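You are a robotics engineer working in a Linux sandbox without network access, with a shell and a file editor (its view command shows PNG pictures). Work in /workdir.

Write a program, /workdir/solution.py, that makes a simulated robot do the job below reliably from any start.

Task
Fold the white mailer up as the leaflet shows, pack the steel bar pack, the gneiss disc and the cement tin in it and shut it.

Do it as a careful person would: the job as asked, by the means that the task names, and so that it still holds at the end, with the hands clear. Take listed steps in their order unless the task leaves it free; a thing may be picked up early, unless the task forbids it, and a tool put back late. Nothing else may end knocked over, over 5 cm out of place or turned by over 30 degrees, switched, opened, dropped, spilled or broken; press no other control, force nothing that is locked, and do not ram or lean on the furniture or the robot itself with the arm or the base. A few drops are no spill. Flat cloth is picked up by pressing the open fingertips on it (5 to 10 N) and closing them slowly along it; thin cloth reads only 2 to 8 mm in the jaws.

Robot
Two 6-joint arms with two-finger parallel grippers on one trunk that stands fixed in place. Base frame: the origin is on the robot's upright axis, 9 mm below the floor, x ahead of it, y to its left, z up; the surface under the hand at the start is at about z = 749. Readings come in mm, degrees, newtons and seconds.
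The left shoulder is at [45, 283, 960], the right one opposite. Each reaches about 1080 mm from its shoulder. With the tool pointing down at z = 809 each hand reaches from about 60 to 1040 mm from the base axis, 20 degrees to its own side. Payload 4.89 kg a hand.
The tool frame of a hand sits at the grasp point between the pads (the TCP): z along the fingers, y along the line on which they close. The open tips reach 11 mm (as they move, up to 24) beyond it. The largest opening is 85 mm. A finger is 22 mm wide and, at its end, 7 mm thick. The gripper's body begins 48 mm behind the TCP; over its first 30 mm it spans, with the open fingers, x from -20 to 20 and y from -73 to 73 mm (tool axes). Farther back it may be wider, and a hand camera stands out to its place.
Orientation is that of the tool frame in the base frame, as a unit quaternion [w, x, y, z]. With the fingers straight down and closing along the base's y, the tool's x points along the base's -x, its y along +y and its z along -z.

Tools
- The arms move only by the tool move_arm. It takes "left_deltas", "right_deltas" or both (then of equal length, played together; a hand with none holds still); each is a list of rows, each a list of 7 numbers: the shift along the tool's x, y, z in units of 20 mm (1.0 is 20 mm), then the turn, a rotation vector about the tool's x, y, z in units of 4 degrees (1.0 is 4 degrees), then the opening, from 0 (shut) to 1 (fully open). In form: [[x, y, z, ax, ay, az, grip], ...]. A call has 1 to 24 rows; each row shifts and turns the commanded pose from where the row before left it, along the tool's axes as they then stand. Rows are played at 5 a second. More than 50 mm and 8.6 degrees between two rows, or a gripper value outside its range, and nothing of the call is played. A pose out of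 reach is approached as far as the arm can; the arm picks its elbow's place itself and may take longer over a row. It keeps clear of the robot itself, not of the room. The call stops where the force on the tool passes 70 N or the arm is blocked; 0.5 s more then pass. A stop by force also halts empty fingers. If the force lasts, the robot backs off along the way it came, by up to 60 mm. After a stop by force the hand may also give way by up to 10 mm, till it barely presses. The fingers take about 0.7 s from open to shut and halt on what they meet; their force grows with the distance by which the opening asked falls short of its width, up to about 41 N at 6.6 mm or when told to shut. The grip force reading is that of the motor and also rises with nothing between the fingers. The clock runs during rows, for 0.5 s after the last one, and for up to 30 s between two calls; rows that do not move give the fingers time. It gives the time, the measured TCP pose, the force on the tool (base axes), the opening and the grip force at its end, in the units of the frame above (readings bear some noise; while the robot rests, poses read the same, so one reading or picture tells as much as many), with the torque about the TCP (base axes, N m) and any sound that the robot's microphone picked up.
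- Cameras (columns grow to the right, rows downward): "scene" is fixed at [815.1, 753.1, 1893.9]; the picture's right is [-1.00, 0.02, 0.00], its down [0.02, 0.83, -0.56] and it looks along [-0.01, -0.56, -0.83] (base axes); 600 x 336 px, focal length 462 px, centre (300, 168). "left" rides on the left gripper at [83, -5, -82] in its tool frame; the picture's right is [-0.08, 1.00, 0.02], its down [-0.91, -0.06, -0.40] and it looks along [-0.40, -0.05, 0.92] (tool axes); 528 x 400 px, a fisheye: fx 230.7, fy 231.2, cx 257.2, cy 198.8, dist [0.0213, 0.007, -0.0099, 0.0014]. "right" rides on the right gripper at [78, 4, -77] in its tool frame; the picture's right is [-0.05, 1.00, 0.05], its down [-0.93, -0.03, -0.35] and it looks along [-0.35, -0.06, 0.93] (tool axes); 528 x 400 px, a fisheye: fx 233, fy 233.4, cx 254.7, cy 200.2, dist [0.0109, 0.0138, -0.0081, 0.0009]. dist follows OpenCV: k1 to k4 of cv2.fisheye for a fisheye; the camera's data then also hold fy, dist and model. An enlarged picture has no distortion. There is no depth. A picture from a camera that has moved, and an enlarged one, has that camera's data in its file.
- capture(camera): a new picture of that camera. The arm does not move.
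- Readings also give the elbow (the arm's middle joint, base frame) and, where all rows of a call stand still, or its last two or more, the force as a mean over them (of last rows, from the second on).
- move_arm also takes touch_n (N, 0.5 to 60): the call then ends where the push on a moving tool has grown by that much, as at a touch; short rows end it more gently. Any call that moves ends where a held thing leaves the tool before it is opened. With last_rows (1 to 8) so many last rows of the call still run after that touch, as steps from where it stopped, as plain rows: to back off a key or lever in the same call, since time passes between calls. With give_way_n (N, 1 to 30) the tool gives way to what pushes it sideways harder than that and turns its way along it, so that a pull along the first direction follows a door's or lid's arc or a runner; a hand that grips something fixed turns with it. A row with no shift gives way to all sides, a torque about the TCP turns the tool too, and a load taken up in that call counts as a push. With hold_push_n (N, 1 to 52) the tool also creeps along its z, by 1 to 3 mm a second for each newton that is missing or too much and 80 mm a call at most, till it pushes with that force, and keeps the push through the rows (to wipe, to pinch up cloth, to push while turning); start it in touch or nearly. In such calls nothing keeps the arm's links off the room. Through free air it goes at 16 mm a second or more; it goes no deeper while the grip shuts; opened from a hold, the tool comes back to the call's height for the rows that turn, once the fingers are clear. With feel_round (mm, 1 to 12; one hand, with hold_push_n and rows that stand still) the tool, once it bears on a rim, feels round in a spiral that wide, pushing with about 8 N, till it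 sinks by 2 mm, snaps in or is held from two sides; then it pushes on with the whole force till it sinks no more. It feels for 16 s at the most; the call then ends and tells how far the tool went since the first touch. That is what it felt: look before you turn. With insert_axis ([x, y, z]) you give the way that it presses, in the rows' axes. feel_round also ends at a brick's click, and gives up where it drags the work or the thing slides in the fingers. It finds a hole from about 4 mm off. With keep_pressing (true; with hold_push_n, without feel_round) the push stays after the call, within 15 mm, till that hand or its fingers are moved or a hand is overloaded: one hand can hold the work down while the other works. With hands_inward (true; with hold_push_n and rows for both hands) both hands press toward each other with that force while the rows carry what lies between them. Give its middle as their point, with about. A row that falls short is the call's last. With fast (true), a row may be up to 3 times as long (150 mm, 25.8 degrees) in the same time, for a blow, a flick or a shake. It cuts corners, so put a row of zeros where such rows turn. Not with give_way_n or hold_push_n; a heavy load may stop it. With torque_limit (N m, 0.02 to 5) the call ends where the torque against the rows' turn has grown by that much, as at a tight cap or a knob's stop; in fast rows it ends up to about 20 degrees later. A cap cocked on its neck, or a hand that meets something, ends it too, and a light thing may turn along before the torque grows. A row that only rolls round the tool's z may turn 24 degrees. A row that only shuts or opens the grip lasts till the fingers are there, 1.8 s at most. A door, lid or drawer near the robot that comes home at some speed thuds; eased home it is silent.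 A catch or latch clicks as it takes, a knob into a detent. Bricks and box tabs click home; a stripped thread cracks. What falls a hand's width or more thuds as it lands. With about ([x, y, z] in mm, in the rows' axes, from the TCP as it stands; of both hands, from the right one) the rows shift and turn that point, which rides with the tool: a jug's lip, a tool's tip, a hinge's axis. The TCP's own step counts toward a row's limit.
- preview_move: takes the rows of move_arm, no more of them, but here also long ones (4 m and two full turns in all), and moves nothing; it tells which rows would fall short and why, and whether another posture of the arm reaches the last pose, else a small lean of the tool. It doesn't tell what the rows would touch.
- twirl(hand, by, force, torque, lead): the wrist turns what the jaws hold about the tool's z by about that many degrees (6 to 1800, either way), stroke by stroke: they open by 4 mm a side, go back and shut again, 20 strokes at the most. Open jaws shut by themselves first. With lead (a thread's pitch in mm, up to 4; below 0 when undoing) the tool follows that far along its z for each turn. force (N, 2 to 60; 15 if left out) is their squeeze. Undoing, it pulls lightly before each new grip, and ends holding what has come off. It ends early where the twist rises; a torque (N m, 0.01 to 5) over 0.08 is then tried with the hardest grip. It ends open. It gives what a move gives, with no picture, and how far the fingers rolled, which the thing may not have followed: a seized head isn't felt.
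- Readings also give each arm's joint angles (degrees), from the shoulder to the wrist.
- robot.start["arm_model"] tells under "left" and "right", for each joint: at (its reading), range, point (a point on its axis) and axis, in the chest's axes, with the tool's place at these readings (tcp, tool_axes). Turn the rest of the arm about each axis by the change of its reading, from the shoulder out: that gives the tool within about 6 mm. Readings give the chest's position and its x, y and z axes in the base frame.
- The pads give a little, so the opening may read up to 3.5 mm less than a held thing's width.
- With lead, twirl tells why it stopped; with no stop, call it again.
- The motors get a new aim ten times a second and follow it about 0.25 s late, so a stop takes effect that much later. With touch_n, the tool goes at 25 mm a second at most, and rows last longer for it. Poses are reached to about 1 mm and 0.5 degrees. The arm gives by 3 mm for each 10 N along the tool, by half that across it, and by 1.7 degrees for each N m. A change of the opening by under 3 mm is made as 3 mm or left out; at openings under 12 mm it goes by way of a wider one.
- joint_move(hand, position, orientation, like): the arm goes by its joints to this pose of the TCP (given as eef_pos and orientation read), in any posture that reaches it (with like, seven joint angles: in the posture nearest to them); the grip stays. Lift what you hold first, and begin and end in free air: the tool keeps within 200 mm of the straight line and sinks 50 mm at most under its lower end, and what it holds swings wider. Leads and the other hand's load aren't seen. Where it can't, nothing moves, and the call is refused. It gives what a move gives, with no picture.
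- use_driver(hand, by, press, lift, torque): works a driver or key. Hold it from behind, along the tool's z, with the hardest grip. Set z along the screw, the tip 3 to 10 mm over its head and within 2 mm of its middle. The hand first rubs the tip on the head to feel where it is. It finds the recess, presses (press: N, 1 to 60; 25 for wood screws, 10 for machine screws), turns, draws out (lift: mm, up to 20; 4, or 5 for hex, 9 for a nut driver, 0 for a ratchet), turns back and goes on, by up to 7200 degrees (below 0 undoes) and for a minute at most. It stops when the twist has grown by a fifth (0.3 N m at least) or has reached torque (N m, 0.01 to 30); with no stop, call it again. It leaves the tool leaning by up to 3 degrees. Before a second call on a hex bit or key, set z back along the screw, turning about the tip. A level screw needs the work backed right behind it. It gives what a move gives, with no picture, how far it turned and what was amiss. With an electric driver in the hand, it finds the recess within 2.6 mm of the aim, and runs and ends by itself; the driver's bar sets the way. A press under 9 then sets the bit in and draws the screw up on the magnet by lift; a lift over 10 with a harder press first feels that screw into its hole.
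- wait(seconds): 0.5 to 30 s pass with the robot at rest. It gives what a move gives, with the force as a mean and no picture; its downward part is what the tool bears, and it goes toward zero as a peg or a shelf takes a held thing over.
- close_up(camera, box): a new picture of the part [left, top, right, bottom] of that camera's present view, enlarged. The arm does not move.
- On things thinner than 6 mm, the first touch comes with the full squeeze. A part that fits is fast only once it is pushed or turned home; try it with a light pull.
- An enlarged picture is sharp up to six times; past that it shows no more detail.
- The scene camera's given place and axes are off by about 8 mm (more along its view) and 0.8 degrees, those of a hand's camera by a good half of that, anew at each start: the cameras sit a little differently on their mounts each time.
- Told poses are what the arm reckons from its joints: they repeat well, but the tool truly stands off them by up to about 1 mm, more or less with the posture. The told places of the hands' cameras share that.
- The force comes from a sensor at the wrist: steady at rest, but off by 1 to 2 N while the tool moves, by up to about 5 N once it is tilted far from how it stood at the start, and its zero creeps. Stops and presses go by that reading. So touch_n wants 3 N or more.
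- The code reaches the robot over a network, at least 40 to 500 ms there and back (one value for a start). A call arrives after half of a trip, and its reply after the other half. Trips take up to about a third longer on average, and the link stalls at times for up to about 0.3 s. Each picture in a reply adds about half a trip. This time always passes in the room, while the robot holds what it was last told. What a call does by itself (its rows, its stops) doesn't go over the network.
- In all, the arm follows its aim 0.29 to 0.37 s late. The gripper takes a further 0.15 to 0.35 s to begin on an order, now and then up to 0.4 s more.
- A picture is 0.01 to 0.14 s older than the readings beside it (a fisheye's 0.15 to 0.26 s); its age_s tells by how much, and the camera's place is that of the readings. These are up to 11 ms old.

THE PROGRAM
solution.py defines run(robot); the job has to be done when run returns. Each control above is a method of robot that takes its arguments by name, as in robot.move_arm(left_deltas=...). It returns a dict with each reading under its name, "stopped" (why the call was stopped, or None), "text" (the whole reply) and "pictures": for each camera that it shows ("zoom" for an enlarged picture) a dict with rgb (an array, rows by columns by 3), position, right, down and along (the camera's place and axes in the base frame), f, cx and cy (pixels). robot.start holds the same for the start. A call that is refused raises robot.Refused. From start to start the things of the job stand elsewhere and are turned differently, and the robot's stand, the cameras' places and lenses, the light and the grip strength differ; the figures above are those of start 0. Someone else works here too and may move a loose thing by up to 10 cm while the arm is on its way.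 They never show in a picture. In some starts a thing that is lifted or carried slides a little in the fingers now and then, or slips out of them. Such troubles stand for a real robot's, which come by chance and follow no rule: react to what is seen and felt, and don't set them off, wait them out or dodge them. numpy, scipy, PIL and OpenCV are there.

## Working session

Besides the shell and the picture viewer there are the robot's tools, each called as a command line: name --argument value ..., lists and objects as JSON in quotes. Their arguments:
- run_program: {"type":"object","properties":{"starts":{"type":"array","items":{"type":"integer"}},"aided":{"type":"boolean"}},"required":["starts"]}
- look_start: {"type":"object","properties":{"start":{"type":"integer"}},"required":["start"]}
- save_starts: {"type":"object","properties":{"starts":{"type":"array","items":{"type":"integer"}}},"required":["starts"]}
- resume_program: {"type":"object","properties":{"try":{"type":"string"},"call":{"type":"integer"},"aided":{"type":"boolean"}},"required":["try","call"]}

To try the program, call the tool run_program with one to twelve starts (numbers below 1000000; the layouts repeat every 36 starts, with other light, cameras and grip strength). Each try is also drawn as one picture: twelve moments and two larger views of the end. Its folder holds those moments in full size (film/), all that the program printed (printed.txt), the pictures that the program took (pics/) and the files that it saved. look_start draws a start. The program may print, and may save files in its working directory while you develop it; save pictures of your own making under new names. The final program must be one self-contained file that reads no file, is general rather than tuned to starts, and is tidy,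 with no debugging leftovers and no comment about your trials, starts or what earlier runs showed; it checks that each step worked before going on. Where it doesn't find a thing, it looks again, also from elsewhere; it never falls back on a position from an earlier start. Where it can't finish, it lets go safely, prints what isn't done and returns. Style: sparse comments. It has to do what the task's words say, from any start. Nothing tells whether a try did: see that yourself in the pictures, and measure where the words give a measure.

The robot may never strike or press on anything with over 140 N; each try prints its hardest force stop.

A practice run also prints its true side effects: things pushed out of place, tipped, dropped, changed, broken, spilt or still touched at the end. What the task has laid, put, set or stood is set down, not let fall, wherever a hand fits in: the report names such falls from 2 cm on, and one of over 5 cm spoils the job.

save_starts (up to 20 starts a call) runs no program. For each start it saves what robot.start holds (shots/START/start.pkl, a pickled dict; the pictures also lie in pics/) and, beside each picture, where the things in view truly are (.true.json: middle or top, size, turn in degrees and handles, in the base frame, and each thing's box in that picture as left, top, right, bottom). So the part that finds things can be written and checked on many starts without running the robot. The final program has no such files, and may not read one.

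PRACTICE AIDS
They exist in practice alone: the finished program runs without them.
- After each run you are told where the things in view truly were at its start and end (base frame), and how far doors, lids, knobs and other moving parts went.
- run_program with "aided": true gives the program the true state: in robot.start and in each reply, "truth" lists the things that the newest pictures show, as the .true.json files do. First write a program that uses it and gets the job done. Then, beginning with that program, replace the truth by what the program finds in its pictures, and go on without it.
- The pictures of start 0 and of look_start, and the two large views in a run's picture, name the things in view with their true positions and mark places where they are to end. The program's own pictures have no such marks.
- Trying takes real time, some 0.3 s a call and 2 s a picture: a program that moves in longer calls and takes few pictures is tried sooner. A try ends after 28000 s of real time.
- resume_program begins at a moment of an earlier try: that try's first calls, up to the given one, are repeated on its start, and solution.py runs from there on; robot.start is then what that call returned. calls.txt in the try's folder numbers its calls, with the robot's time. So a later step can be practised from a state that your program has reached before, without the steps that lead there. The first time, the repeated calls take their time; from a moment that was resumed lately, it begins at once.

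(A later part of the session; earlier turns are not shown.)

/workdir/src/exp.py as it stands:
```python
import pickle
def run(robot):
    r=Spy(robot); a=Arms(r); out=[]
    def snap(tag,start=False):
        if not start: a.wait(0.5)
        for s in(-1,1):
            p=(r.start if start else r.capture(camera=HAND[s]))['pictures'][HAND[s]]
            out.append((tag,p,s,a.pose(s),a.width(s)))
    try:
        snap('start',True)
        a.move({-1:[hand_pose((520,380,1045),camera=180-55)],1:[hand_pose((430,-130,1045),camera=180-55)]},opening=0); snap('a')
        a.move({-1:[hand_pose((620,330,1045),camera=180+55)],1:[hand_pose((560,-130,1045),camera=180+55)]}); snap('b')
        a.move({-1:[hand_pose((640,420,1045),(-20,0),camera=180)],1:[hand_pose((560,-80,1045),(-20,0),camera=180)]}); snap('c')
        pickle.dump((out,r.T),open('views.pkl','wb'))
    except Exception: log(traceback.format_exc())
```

```bash
cd /workdir && ls -la src && cat build.sh last.sh && wc -l src/*.py
```

```text
total 112
drwxr-xr-x 2 agent agent  4096 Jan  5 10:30 .
drwxr-xr-x 8 agent agent  4096 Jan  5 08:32 ..
-rw-r--r-- 1 agent agent  4064 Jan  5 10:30 10_geom.py
-rw-r--r-- 1 agent agent  6862 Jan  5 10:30 20_arms.py
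-rw-r--r-- 1 agent agent  8532 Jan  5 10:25 30_eyes.py
-rw-r--r-- 1 agent agent  9118 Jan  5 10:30 32_table.py
-rw-r--r-- 1 agent agent  3488 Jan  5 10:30 38_slide.py
-rw-r--r-- 1 agent agent 10252 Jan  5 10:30 40_job.py
-rw-r--r-- 1 agent agent  6037 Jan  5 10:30 45_carry.py
-rw-r--r-- 1 agent agent  7455 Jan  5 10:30 50_fold.py
-rw-r--r-- 1 agent agent  2288 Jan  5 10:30 60_pack.py
-rw-r--r-- 1 agent agent  5085 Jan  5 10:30 70_lid.py
-rw-r--r-- 1 agent agent  4086 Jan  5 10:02 clr.py
-rw-r--r-- 1 agent agent  2492 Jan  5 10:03 dev.py
-rw-r--r-- 1 agent agent  1703 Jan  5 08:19 e1.py
-rw-r--r-- 1 agent agent   811 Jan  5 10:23 exp.py
-rw-r--r-- 1 agent agent  3228 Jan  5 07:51 lib0.py
-rw-r--r-- 1 agent agent  2042 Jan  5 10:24 off.py
#!/bin/bash
cd /workdir; cat src/[1-9]*.py > final.py; if [ "$1" = final ]; then cp final.py solution.py; else cat final.py src/dev.py src/exp.py > solution.py; fi; python3 -m py_compile solution.py
#!/bin/bash
cd /workdir; d=$(ls -dt runs/* | head -1); echo $d; ls $d/pics | grep png | grep -v ^000 | tr '\n' ' '; echo; sed 's/the force on the tool changed by as much.*/touch/' $d/log.txt
  126 src/10_geom.py
  148 src/20_arms.py
  175 src/30_eyes.py
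  181 src/32_table.py
   68 src/38_slide.py
  218 src/40_job.py
  105 src/45_carry.py
  137 src/50_fold.py
   49 src/60_pack.py
   99 src/70_lid.py
   67 src/clr.py
   52 src/dev.py
   32 src/e1.py
   15 src/exp.py
   64 src/lib0.py
   36 src/off.py
 1572 total
```

```bash
cd /workdir && cat src/10_geom.py src/20_arms.py src/30_eyes.py
```

```text
"""Folds the white mailer as its leaflet shows, packs three things in it and shuts it.

Lengths are in mm, angles in degrees. The box frame lies on the table under the middle of
the mailer's floor: x to its right, y toward the lid, z up. A side is +1 (right) or -1 (left).
"""
import re

import cv2
import numpy as np
from scipy import ndimage
from scipy.optimize import least_squares
from scipy.spatial.transform import Rotation

X, Y, Z = np.eye(3)
HAND = {1: "right", -1: "left"}


class Failed(Exception):
    """A step did not work."""


class Slipped(Failed):
    """A carried thing has left the fingers."""


def vec(*values):
    return np.array(values, float)


def unit(v):
    v = np.asarray(v, float)
    return v / np.linalg.norm(v, axis=-1, keepdims=True)


def sin(degrees):
    return np.sin(np.radians(degrees))


def cos(degrees):
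    return np.cos(np.radians(degrees))


def bearing(v):
    return np.degrees(np.arctan2(v[..., 1], v[..., 0]))


def wrap(degrees):
    return (degrees + 180) % 360 - 180


def turn(axis, degrees):
    return Rotation.from_rotvec(np.asarray(axis) * np.radians(degrees)).as_matrix()


def frame(origin, axes=np.eye(3)):
    T = np.eye(4)
    T[:3, :3], T[:3, 3] = axes, origin
    return T


def flat_frame(x, y, z, yaw):
    return frame((x, y, z), turn(Z, yaw))


def apply(T, points):
    return np.asarray(points, float) @ T[:3, :3].T + T[:3, 3]


def lifted(points, z):
    points = np.asarray(points, float)
    return np.concatenate([points, np.full(points.shape[:-1] + (1,), float(z))], -1)


# ---------------------------------------------------------------- the mailer's die cut

CARD = 3.0
HALF_DEPTH = 61.5
EAR_X, SIDE_X, TOP_X, INNER_X, END_X = 100.0, 103.3, 166.2, 173.1, 233.0
LID_Y, FLAP_Y, END_Y, WING_X = 124.5, 244.0, 301.0, 91.7
HEIGHT = 64.5
BLANK_MIDDLE = vec(0, 60, 0)


def die_cut():
    """Each panel's parent, a point of its crease, the crease's axis and its flat outline."""
    def both(half):
        return half + [(-x, y) for x, y in half[::-1]]

    d = HALF_DEPTH
    panels = {
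        "floor": (None, (0, 0), X, both([(SIDE_X, -d), (SIDE_X, d)])),
        "front": ("floor", (0, -d), -X, both([(0.1, -113.7), (5.3, -115.1), (9.1, -119), (10.5, -124.2),
                                              (EAR_X, -124.2), (EAR_X, -d)])),
        "back": ("floor", (0, d), X, both([(EAR_X, d), (EAR_X, LID_Y)])),
        "lid": ("back", (0, LID_Y), X, both([(WING_X, LID_Y), (WING_X, FLAP_Y)])),
        "flap": ("lid", (0, FLAP_Y), X, both([(86.5, FLAP_Y), (86.5, 279), (83.6, 290), (75.5, 298), (64.5, END_Y)])),
    }
    ear = [(EAR_X, 64.6), (152.3, 64.6), (156.3, 68.5), (156.3, 106), (131.6, 120), (EAR_X, 122.2)]
    wing = [(WING_X, 128), (100, 129), (120, 143), (133, 159), (144.8, 179), (144.8, 220), (WING_X, 238.5)]
    for s in HAND:
        for name, parent, x, outline in (
                ("front ear", "front", EAR_X, [(x, -y) for x, y in ear[::-1]]),
                ("back ear", "back", EAR_X, ear),
                ("wing", "lid", WING_X, wing),
                ("outer", "floor", SIDE_X, [(SIDE_X, -63), (TOP_X, -63), (TOP_X, 63), (SIDE_X, 63)]),
                ("top", ("outer", s), TOP_X, [(TOP_X, -59), (INNER_X, -58.7), (INNER_X, 58.7), (TOP_X, 59)]),
                ("inner", ("top", s), INNER_X, [(INNER_X, -58.7), (END_X, -55.5), (END_X, 55.5), (INNER_X, 58.7)])):
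            panels[name, s] = (parent, (s * x, 0), -s * Y, [(s * u, v) for u, v in outline[::s]])
    return panels


PANELS = die_cut()


def panel_frames(angles):
    """What takes each flat panel to its place in the box frame, at these crease angles."""
    frames = {None: np.eye(4)}
    for name, (parent, crease, axis, _) in PANELS.items():
        R, pivot = turn(axis, angles.get(name, 0.0)), vec(*crease, CARD / 2)
        frames[name] = frames[parent] @ frame(pivot - R @ pivot, R)
    return frames


def outside(name, angles, u, v):
    """Where the point (u, v) of a flat panel's underside is at these crease angles."""
    return apply(panel_frames(angles)[name], (u, v, 0))


# ---------------------------------------------------------------- the arms

FULL_OPENING = 85.0
PAD = 7.0


def tip_length(opening):
    """How far the fingertips reach beyond the TCP."""
    return np.sqrt(57.5 ** 2 - (opening / 2 - 5.5) ** 2) - 33.2


def hand_axes(lean=(0, 0), camera=-90):
    """Tool axes with the wrist leaning by so many degrees toward +x and +y, the camera at that bearing."""
    down = np.array([[1, 0, 0], [0, -1, 0], [0, 0, -1.0]])
    return turn(vec(-lean[1], lean[0], 0), 1) @ turn(Z, camera) @ down


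def hand_pose(tip, lean=(0, 0), camera=-90, opening=0.0, corner=(0, 0)):
    """The TCP's pose that puts the fingertips' middle, or a point that far from it in tool x and y, at tip."""
    R = hand_axes(lean, camera)
    return frame(vec(*tip) - R @ vec(*corner, tip_length(opening)), R)


def lean_and_roll(T):
    """A hand's lean, and how far its camera is turned from facing the robot."""
    up = -T[:3, 2]
    lean = np.degrees(np.arccos(np.clip(up[2], -1, 1))) * up[:2] / (np.hypot(*up[:2]) + 1e-9)
    return vec(*lean, wrap(bearing(turn(vec(-lean[1], lean[0], 0), -1) @ T[:3, 0]) - 180))


def joint_room(side, T):
    """How many degrees the arm keeps from its joint limits and singular postures at the poses T."""
    mirror = vec(1, -side, 1)
    z, x = T[..., :3, 2] * mirror, T[..., :3, 0] * mirror
    wrist = T[..., :3, 3] * mirror - 242.1 * z - vec(60, 420, 960)
    span = np.maximum(np.hypot(wrist[..., 0], wrist[..., 1]), 134.0)
    heading = bearing(wrist) + np.degrees(np.arcsin(133.9 / span))
    out = np.stack([cos(heading), sin(heading), 0 * heading], -1)
    across = np.cross(Z, out)
    link = unit(np.cross(z, across))
    end = wrist - 100 * link
    r, h = (end * out).sum(-1), end[..., 2]
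    elbow = np.degrees(np.arccos(np.clip((r * r + h * h - 425 ** 2 - 392.3 ** 2) / (2 * 425 * 392.3), -1, 1)))
    shoulder = np.degrees(np.arctan2(r, h) - np.arctan2(392.3 * sin(elbow), 425 + 392.3 * cos(elbow)))
    pitch = shoulder + elbow + np.degrees(np.arctan2(link[..., 2], (link * out).sum(-1)))
    swing = np.degrees(np.arccos(np.abs((z * across).sum(-1))))
    roll = np.degrees(np.arccos(np.clip(-(x * link).sum(-1), -1, 1)))
    return np.minimum.reduce([elbow - 15, 160 - elbow, 112 - shoulder, 273 - pitch, swing - 10, 175 - roll])


def reaching(side, tip, camera=180):
    """The most upright pose that gets the shut fingers to a point, or None."""
    toward = unit(vec(60, -420 * side) - tip[:2])
    poses = np.array([hand_pose(tip, lean * toward, camera) for lean in range(0, 34, 3)])
    return next(iter(poses[joint_room(side, poses) > 4]), None)


class Arms:
    """Turns paths of poses in the base frame into move_arm calls."""

    def __init__(self, robot):
        self.robot, self.reading = robot, robot.start
        self.aim = {s: self.pose(s) for s in HAND}
        self.opening = {s: min(self.width(s), FULL_OPENING) for s in HAND}
        self.heard, self.carrying = "", False

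    def pose(self, side):
        w, x, y, z = self.reading[HAND[side] + "_orientation"]
        return frame(self.reading[HAND[side] + "_eef_pos"], Rotation.from_quat([x, y, z, w]).as_matrix())

    def width(self, side):
        return self.reading[HAND[side] + "_grip_width"]

    def force(self, side):
        return vec(*self.reading[HAND[side] + "_wrist_force"])

    def tip(self, side):
        return apply(self.pose(side), (0, 0, tip_length(self.width(side))))

    def shifted(self, side, shift):
        return frame(shift) @ self.aim[side]

    def note(self, reading):
        self.reading = reading
        self.heard += " ".join(line for line in reading["text"].splitlines() if "sound" in line or "heard" in line)

    def wait(self, seconds):
        self.note(self.robot.wait(seconds=seconds))

    def rows(self, paths, speed):
        """Evenly timed poses along the paths, one list for each hand."""
        count = max(map(len, paths.values()))
        keys = {}
        for s, path in paths.items():
            poses = [self.aim[s], *path] + [path[-1]] * (count - len(path))
            keys[s] = np.array([[*T[:3, 3], *lean_and_roll(T)] for T in poses])
        steps = [np.diff(k, axis=0) for k in keys.values()]
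        cost = np.max([np.maximum(np.linalg.norm(d[:, :3], axis=1) / min(speed / 5, 45),
                                  (np.linalg.norm(d[:, 3:5], axis=1) + abs(d[:, 5])) / 8) for d in steps], axis=0)
        clock = np.r_[0, np.cumsum(cost + 1e-6)]
        ticks = np.linspace(0, clock[-1], int(np.ceil(clock[-1])) + 1)[1:]
        spaced = {s: np.array([np.interp(ticks, clock, column) for column in k.T]).T for s, k in keys.items()}
        return {s: [frame(k[:3], hand_axes(k[3:5], k[5] + 180)) for k in rows] for s, rows in spaced.items()}

    def move(self, paths, speed=200, opening=None, rest=0, **options):
        """Follows a path with each hand given. Returns whether a touch ended the move."""
        poses = {s: path + path[-1:] * rest for s, path in self.rows(paths, speed).items()}
        if opening is not None:
            self.opening.update({s: opening for s in paths})
        done = 0
        while done < len(next(iter(poses.values()))):
            deltas = {HAND[s] + "_deltas": [self.row_to(s, T) for T in path[done:done + 24]] for s, path in poses.items()}
            self.note(self.robot.move_arm(**deltas, **options))
            stopped = self.reading["stopped"]
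            if stopped or "hold_push_n" in options:
                self.aim.update({s: self.pose(s) for s in paths})
            if not stopped:
                done += 24
            elif "as was asked" in stopped:
                return True
            elif "left the tool" not in stopped:
                raise Failed("a move was " + stopped)
            elif self.carrying:
                raise Slipped("it slipped from the fingers")
            else:
                done += int(re.search(r"\d+|$", stopped).group() or 1)
        return False

    def row_to(self, side, T):
        step, self.aim[side] = np.linalg.inv(self.aim[side]) @ T, T
        spin = Rotation.from_matrix(step[:3, :3]).as_rotvec(degrees=True)
        return np.r_[step[:3, 3] / 20, spin / 4, self.opening[side] / FULL_OPENING].tolist()

    def grip(self, side, opening):
        self.move({side: [self.aim[side]]}, opening=opening)
        return self.width(side)

    def press(self, side, newtons):
        """Presses straight down, and goes on doing so until this hand is moved again."""
        down = self.aim[side][:3, :3].T @ -Z
        self.move({side: [self.aim[side]]}, rest=4, hold_push_n=newtons, keep_pressing=True, insert_axis=down.tolist())

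    def let_up(self, side):
        """Ends a press, which has left the commanded pose deeper than the hand."""
        self.move({side: [self.shifted(side, 28 * Z)]})
        self.aim[side] = self.pose(side)


# ---------------------------------------------------------------- seeing

def brightness(rgb):
    return np.log(rgb.mean(-1) + 8)


def tint(rgb, red, green, blue):
    return np.log(rgb + 8) @ np.float32([red, green, blue])


def greenness(rgb):
    return tint(rgb, -0.7, 1, -0.3)


def blurred(image, sigma):
    """A Gaussian blur that passes over unseen (NaN) cells."""
    seen = np.isfinite(image)
    total, weight = (cv2.GaussianBlur(np.float32(a), (0, 0), sigma) for a in (np.where(seen, image, 0), seen))
    return np.where(seen, total / np.maximum(weight, 1e-6), np.nan)


def grid(T, xs, ys, step):
    """Points in the xy plane of a frame: rows go along y, columns along x."""
    x, y = np.meshgrid(np.arange(*xs, step), np.arange(*ys, step))
    return apply(T, np.stack([x, y, 0 * x], -1))


def finger_shapes(opening):
    """Points that enclose each finger's pad and links, in the tool frame."""
    half, tip = opening / 2, tip_length(opening)
    pad = [(11, half, tip), (11, half + 10, tip), (11, half, tip - 45), (11, half + 13, tip - 45)]
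    links = [(18, half, tip - 40), (18, half + 28, tip - 48), (20, 62, -63), (20, 0, -48), (35, 50, -80), (35, 0, -80)]
    return [np.concatenate([np.multiply(part, (x, y, 1)) for x in (-1, 0, 1)]) for part in (pad, links) for y in (-1, 1)]


class View:
    """A hand camera's picture. Its mount holds how far the camera truly sits off its told place."""

    def __init__(self, picture, side, mount, hand, opening):
        self.lens, self.side, self.mount = picture, side, mount
        self.told = frame(picture["position"], np.column_stack([picture[k] for k in ("right", "down", "along")]))
        self.rgb = np.float32(picture["rgb"])
        hidden = np.ones(self.rgb.shape[:2], np.uint8)
        cv2.circle(hidden, (round(picture["cx"]), round(picture["cy"])), round(1.08 * picture["f"]), 0, -1)
        for part in finger_shapes(opening):
            hull = cv2.convexHull(np.int32(self.pixels(apply(hand, part))))
            cv2.fillConvexPoly(hidden, hull, 1)
            cv2.polylines(hidden, [hull], True, 1, 16)
        self.rgb[hidden > 0] = np.nan

    def pose(self, mount=None):
        mount = self.mount if mount is None else mount
        return self.told @ frame(mount[:3], turn(mount[3:], 1))

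    def pixels(self, points, mount=None):
        lens = self.lens
        x, y, z = np.moveaxis(apply(np.linalg.inv(self.pose(mount)), points), -1, 0)
        r = np.hypot(x, y) + 1e-9
        angle = np.minimum(np.arctan2(r, z), 1.5)
        scale = angle * np.polyval([*lens["dist"][::-1], 1], angle ** 2) / r
        return np.stack([lens["cx"] + lens["f"] * x * scale, lens["cy"] + lens["fy"] * y * scale], -1)

    def cast(self, points, height):
        """Where the lines of sight through the points are at that height."""
        eye = self.pose()[:3, 3]
        return eye + (points - eye) * (height - eye[2]) / (points[..., 2:] - eye[2])

    def colours(self, points):
        """The colours at a two-dimensional array of points; NaN where they are not seen."""
        at = np.float32(self.pixels(points))
        return cv2.remap(self.rgb, at[..., 0], at[..., 1], cv2.INTER_LINEAR, borderValue=(np.nan,) * 3)


def free_edges(spacing=7.0):
    """For each panel, points on the flat blank's outline and the outward normals there."""
    outlines = {name: np.float32(panel[3]) for name, panel in PANELS.items()}

    def clear(point):
        return all(cv2.pointPolygonTest(o, tuple(map(float, point)), True) < -5 for o in outlines.values())
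    edges = {}
    for name, outline in outlines.items():
        samples = []
        for a, b in zip(outline, np.roll(outline, -1, 0)):
            count = int(round(np.linalg.norm(b - a) / spacing))
            normal = unit([b[1] - a[1], a[0] - b[0]])
            samples += [(*p, CARD, *normal, 0) for p in a + np.outer((np.arange(count) + 0.5) / max(count, 1), b - a)
                        if clear(p + 6 * normal) and not (abs(p[0]) > END_X - 0.1 and 16 < abs(p[1]) < 48)]
        edges[name] = np.reshape(samples, (-1, 2, 3))
    return edges


EDGES = free_edges()


def outline_of(names):
    return np.concatenate([EDGES[name] for name in names])


def search_outline(views, outline, around, reach, yaws, step=5.0):
    """The frame within reach of another, turned by one of the yaws, where a bright outline fits best."""
    half = int(np.ceil(np.abs(outline[:, 0, :2]).max() * 1.1 / step))
    size = (int(reach / step) + half) * step
    cells = grid(around, (-size, size + 1), (-size, size + 1), step)
    field = 0
    for view in views:
        slope = np.stack(np.gradient(blurred(brightness(view.colours(cells)), 1.2))[::-1], -1)
        field = field - np.nan_to_num(slope / (np.linalg.norm(slope, axis=-1, keepdims=True) + 0.02))
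    fits = []
    for yaw in yaws:
        points, normals = np.moveaxis(outline @ turn(Z, yaw).T, 1, 0)
        template = np.zeros((2 * half + 1, 2 * half + 1, 2), np.float32)
        column, row = np.clip(np.round(points[:, :2] / step).astype(int) + half, 0, 2 * half).T
        np.add.at(template, (row, column), normals[:, :2])
        _, score, _, at = cv2.minMaxLoc(cv2.matchTemplate(np.float32(field), template, cv2.TM_CCORR))
        fits.append((score, *((vec(*at) + half) * step - size), 0, yaw))
    return around @ flat_frame(*max(fits)[1:])


class Sighting:
    """Where a view shows the edges that an outline, laid in a frame, leads one to expect."""

    def __init__(self, view, T, outline, reach, feature=brightness, least=0.08):
        points, normals = apply(T, outline[:, 0]), outline[:, 1] @ T[:3, :3].T
        at = view.pixels(points)
        along = unit(view.pixels(points + np.cross(Z, normals)) - at + 1e-9)
        across = along[:, ::-1] * (1, -1)
        scale = ((view.pixels(points + normals) - at) * across).sum(-1)
        across *= np.sign(scale)[:, None]
        offsets = np.arange(-24, 24.1, 0.25)
        lines = np.float32(at[:, None] + offsets[:, None] * across[:, None])
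        rgb = cv2.remap(view.rgb, lines[..., 0], lines[..., 1], cv2.INTER_LINEAR, borderValue=(np.nan,) * 3)
        level = np.exp(feature(rgb))
        drop = np.nan_to_num(-ndimage.gaussian_filter1d(level, 4, order=1, truncate=3))
        drop[abs(offsets) > np.maximum(reach * abs(scale), 2)[:, None]] = 0
        rows, best = np.arange(len(at)), np.clip(drop.argmax(1), 1, len(offsets) - 2)
        self.visible = np.isfinite(level[:, abs(offsets) < 5]).all(1)
        found = (15 * drop[rows, best] > least * level[rows, best]) & (drop[rows, best - 1] > 0) & (drop[rows, best + 1] > 0)
        found &= self.visible
        self.view, self.points, self.pixels, self.across = view, outline[found, 0], lines[rows, best][found], across[found]

    def misses(self, T, mount=None):
        return ((self.view.pixels(apply(T, self.points), mount) - self.pixels) * self.across).sum(-1)


def settle(views, T, outline, reaches=(12, 5, 3), **edge):
    """Slides and turns a frame till its outline lies on the edges seen. Also gives the share that agrees."""
    for reach in reaches:
        seen = [Sighting(view, T, outline, reach, **edge) for view in views]

        def misses(p):
            return np.concatenate([s.misses(T @ flat_frame(p[0], p[1], 0, p[2])) for s in seen] + [p / 20])
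        fit = least_squares(misses, np.zeros(3), loss="cauchy", f_scale=0.3 + reach / 8)
        T = T @ flat_frame(*fit.x[:2], 0, fit.x[2])
    return T, (abs(fit.fun[:-3]) < 2).sum() / max(sum(s.visible.sum() for s in seen), len(outline) / 2)


def calibrate(views, T, height_spread):
    """Fits the flat blank's frame and both cameras' mounts to all the views of it."""
    mounts = {view.side: view.mount for view in views}
    outline, height = outline_of(PANELS), T[2, 3]
    for reach in (20, 10, 5, 3):
        seen = [Sighting(view, T, outline, reach) for view in views]

        def misses(p):
            trial = dict(zip(mounts, p[4:].reshape(-1, 6)))
            pixels = np.concatenate([s.misses(T @ flat_frame(*p[:4]), trial[s.view.side]) for s in seen])
            return np.r_[pixels / (1 + (pixels / (0.3 + reach / 8)) ** 2) ** 0.35, (T[2, 3] + p[2] - height) / height_spread,
                         (p[4:].reshape(-1, 6) / (4, 4, 4, 0.4, 0.4, 0.4)).ravel()]
        p = least_squares(misses, np.concatenate([np.zeros(4), *mounts.values()]), max_nfev=15).x
        T = T @ flat_frame(*p[:4])
        for mount, value in zip(mounts.values(), p[4:].reshape(-1, 6)):
            mount[:] = value
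    return T
```

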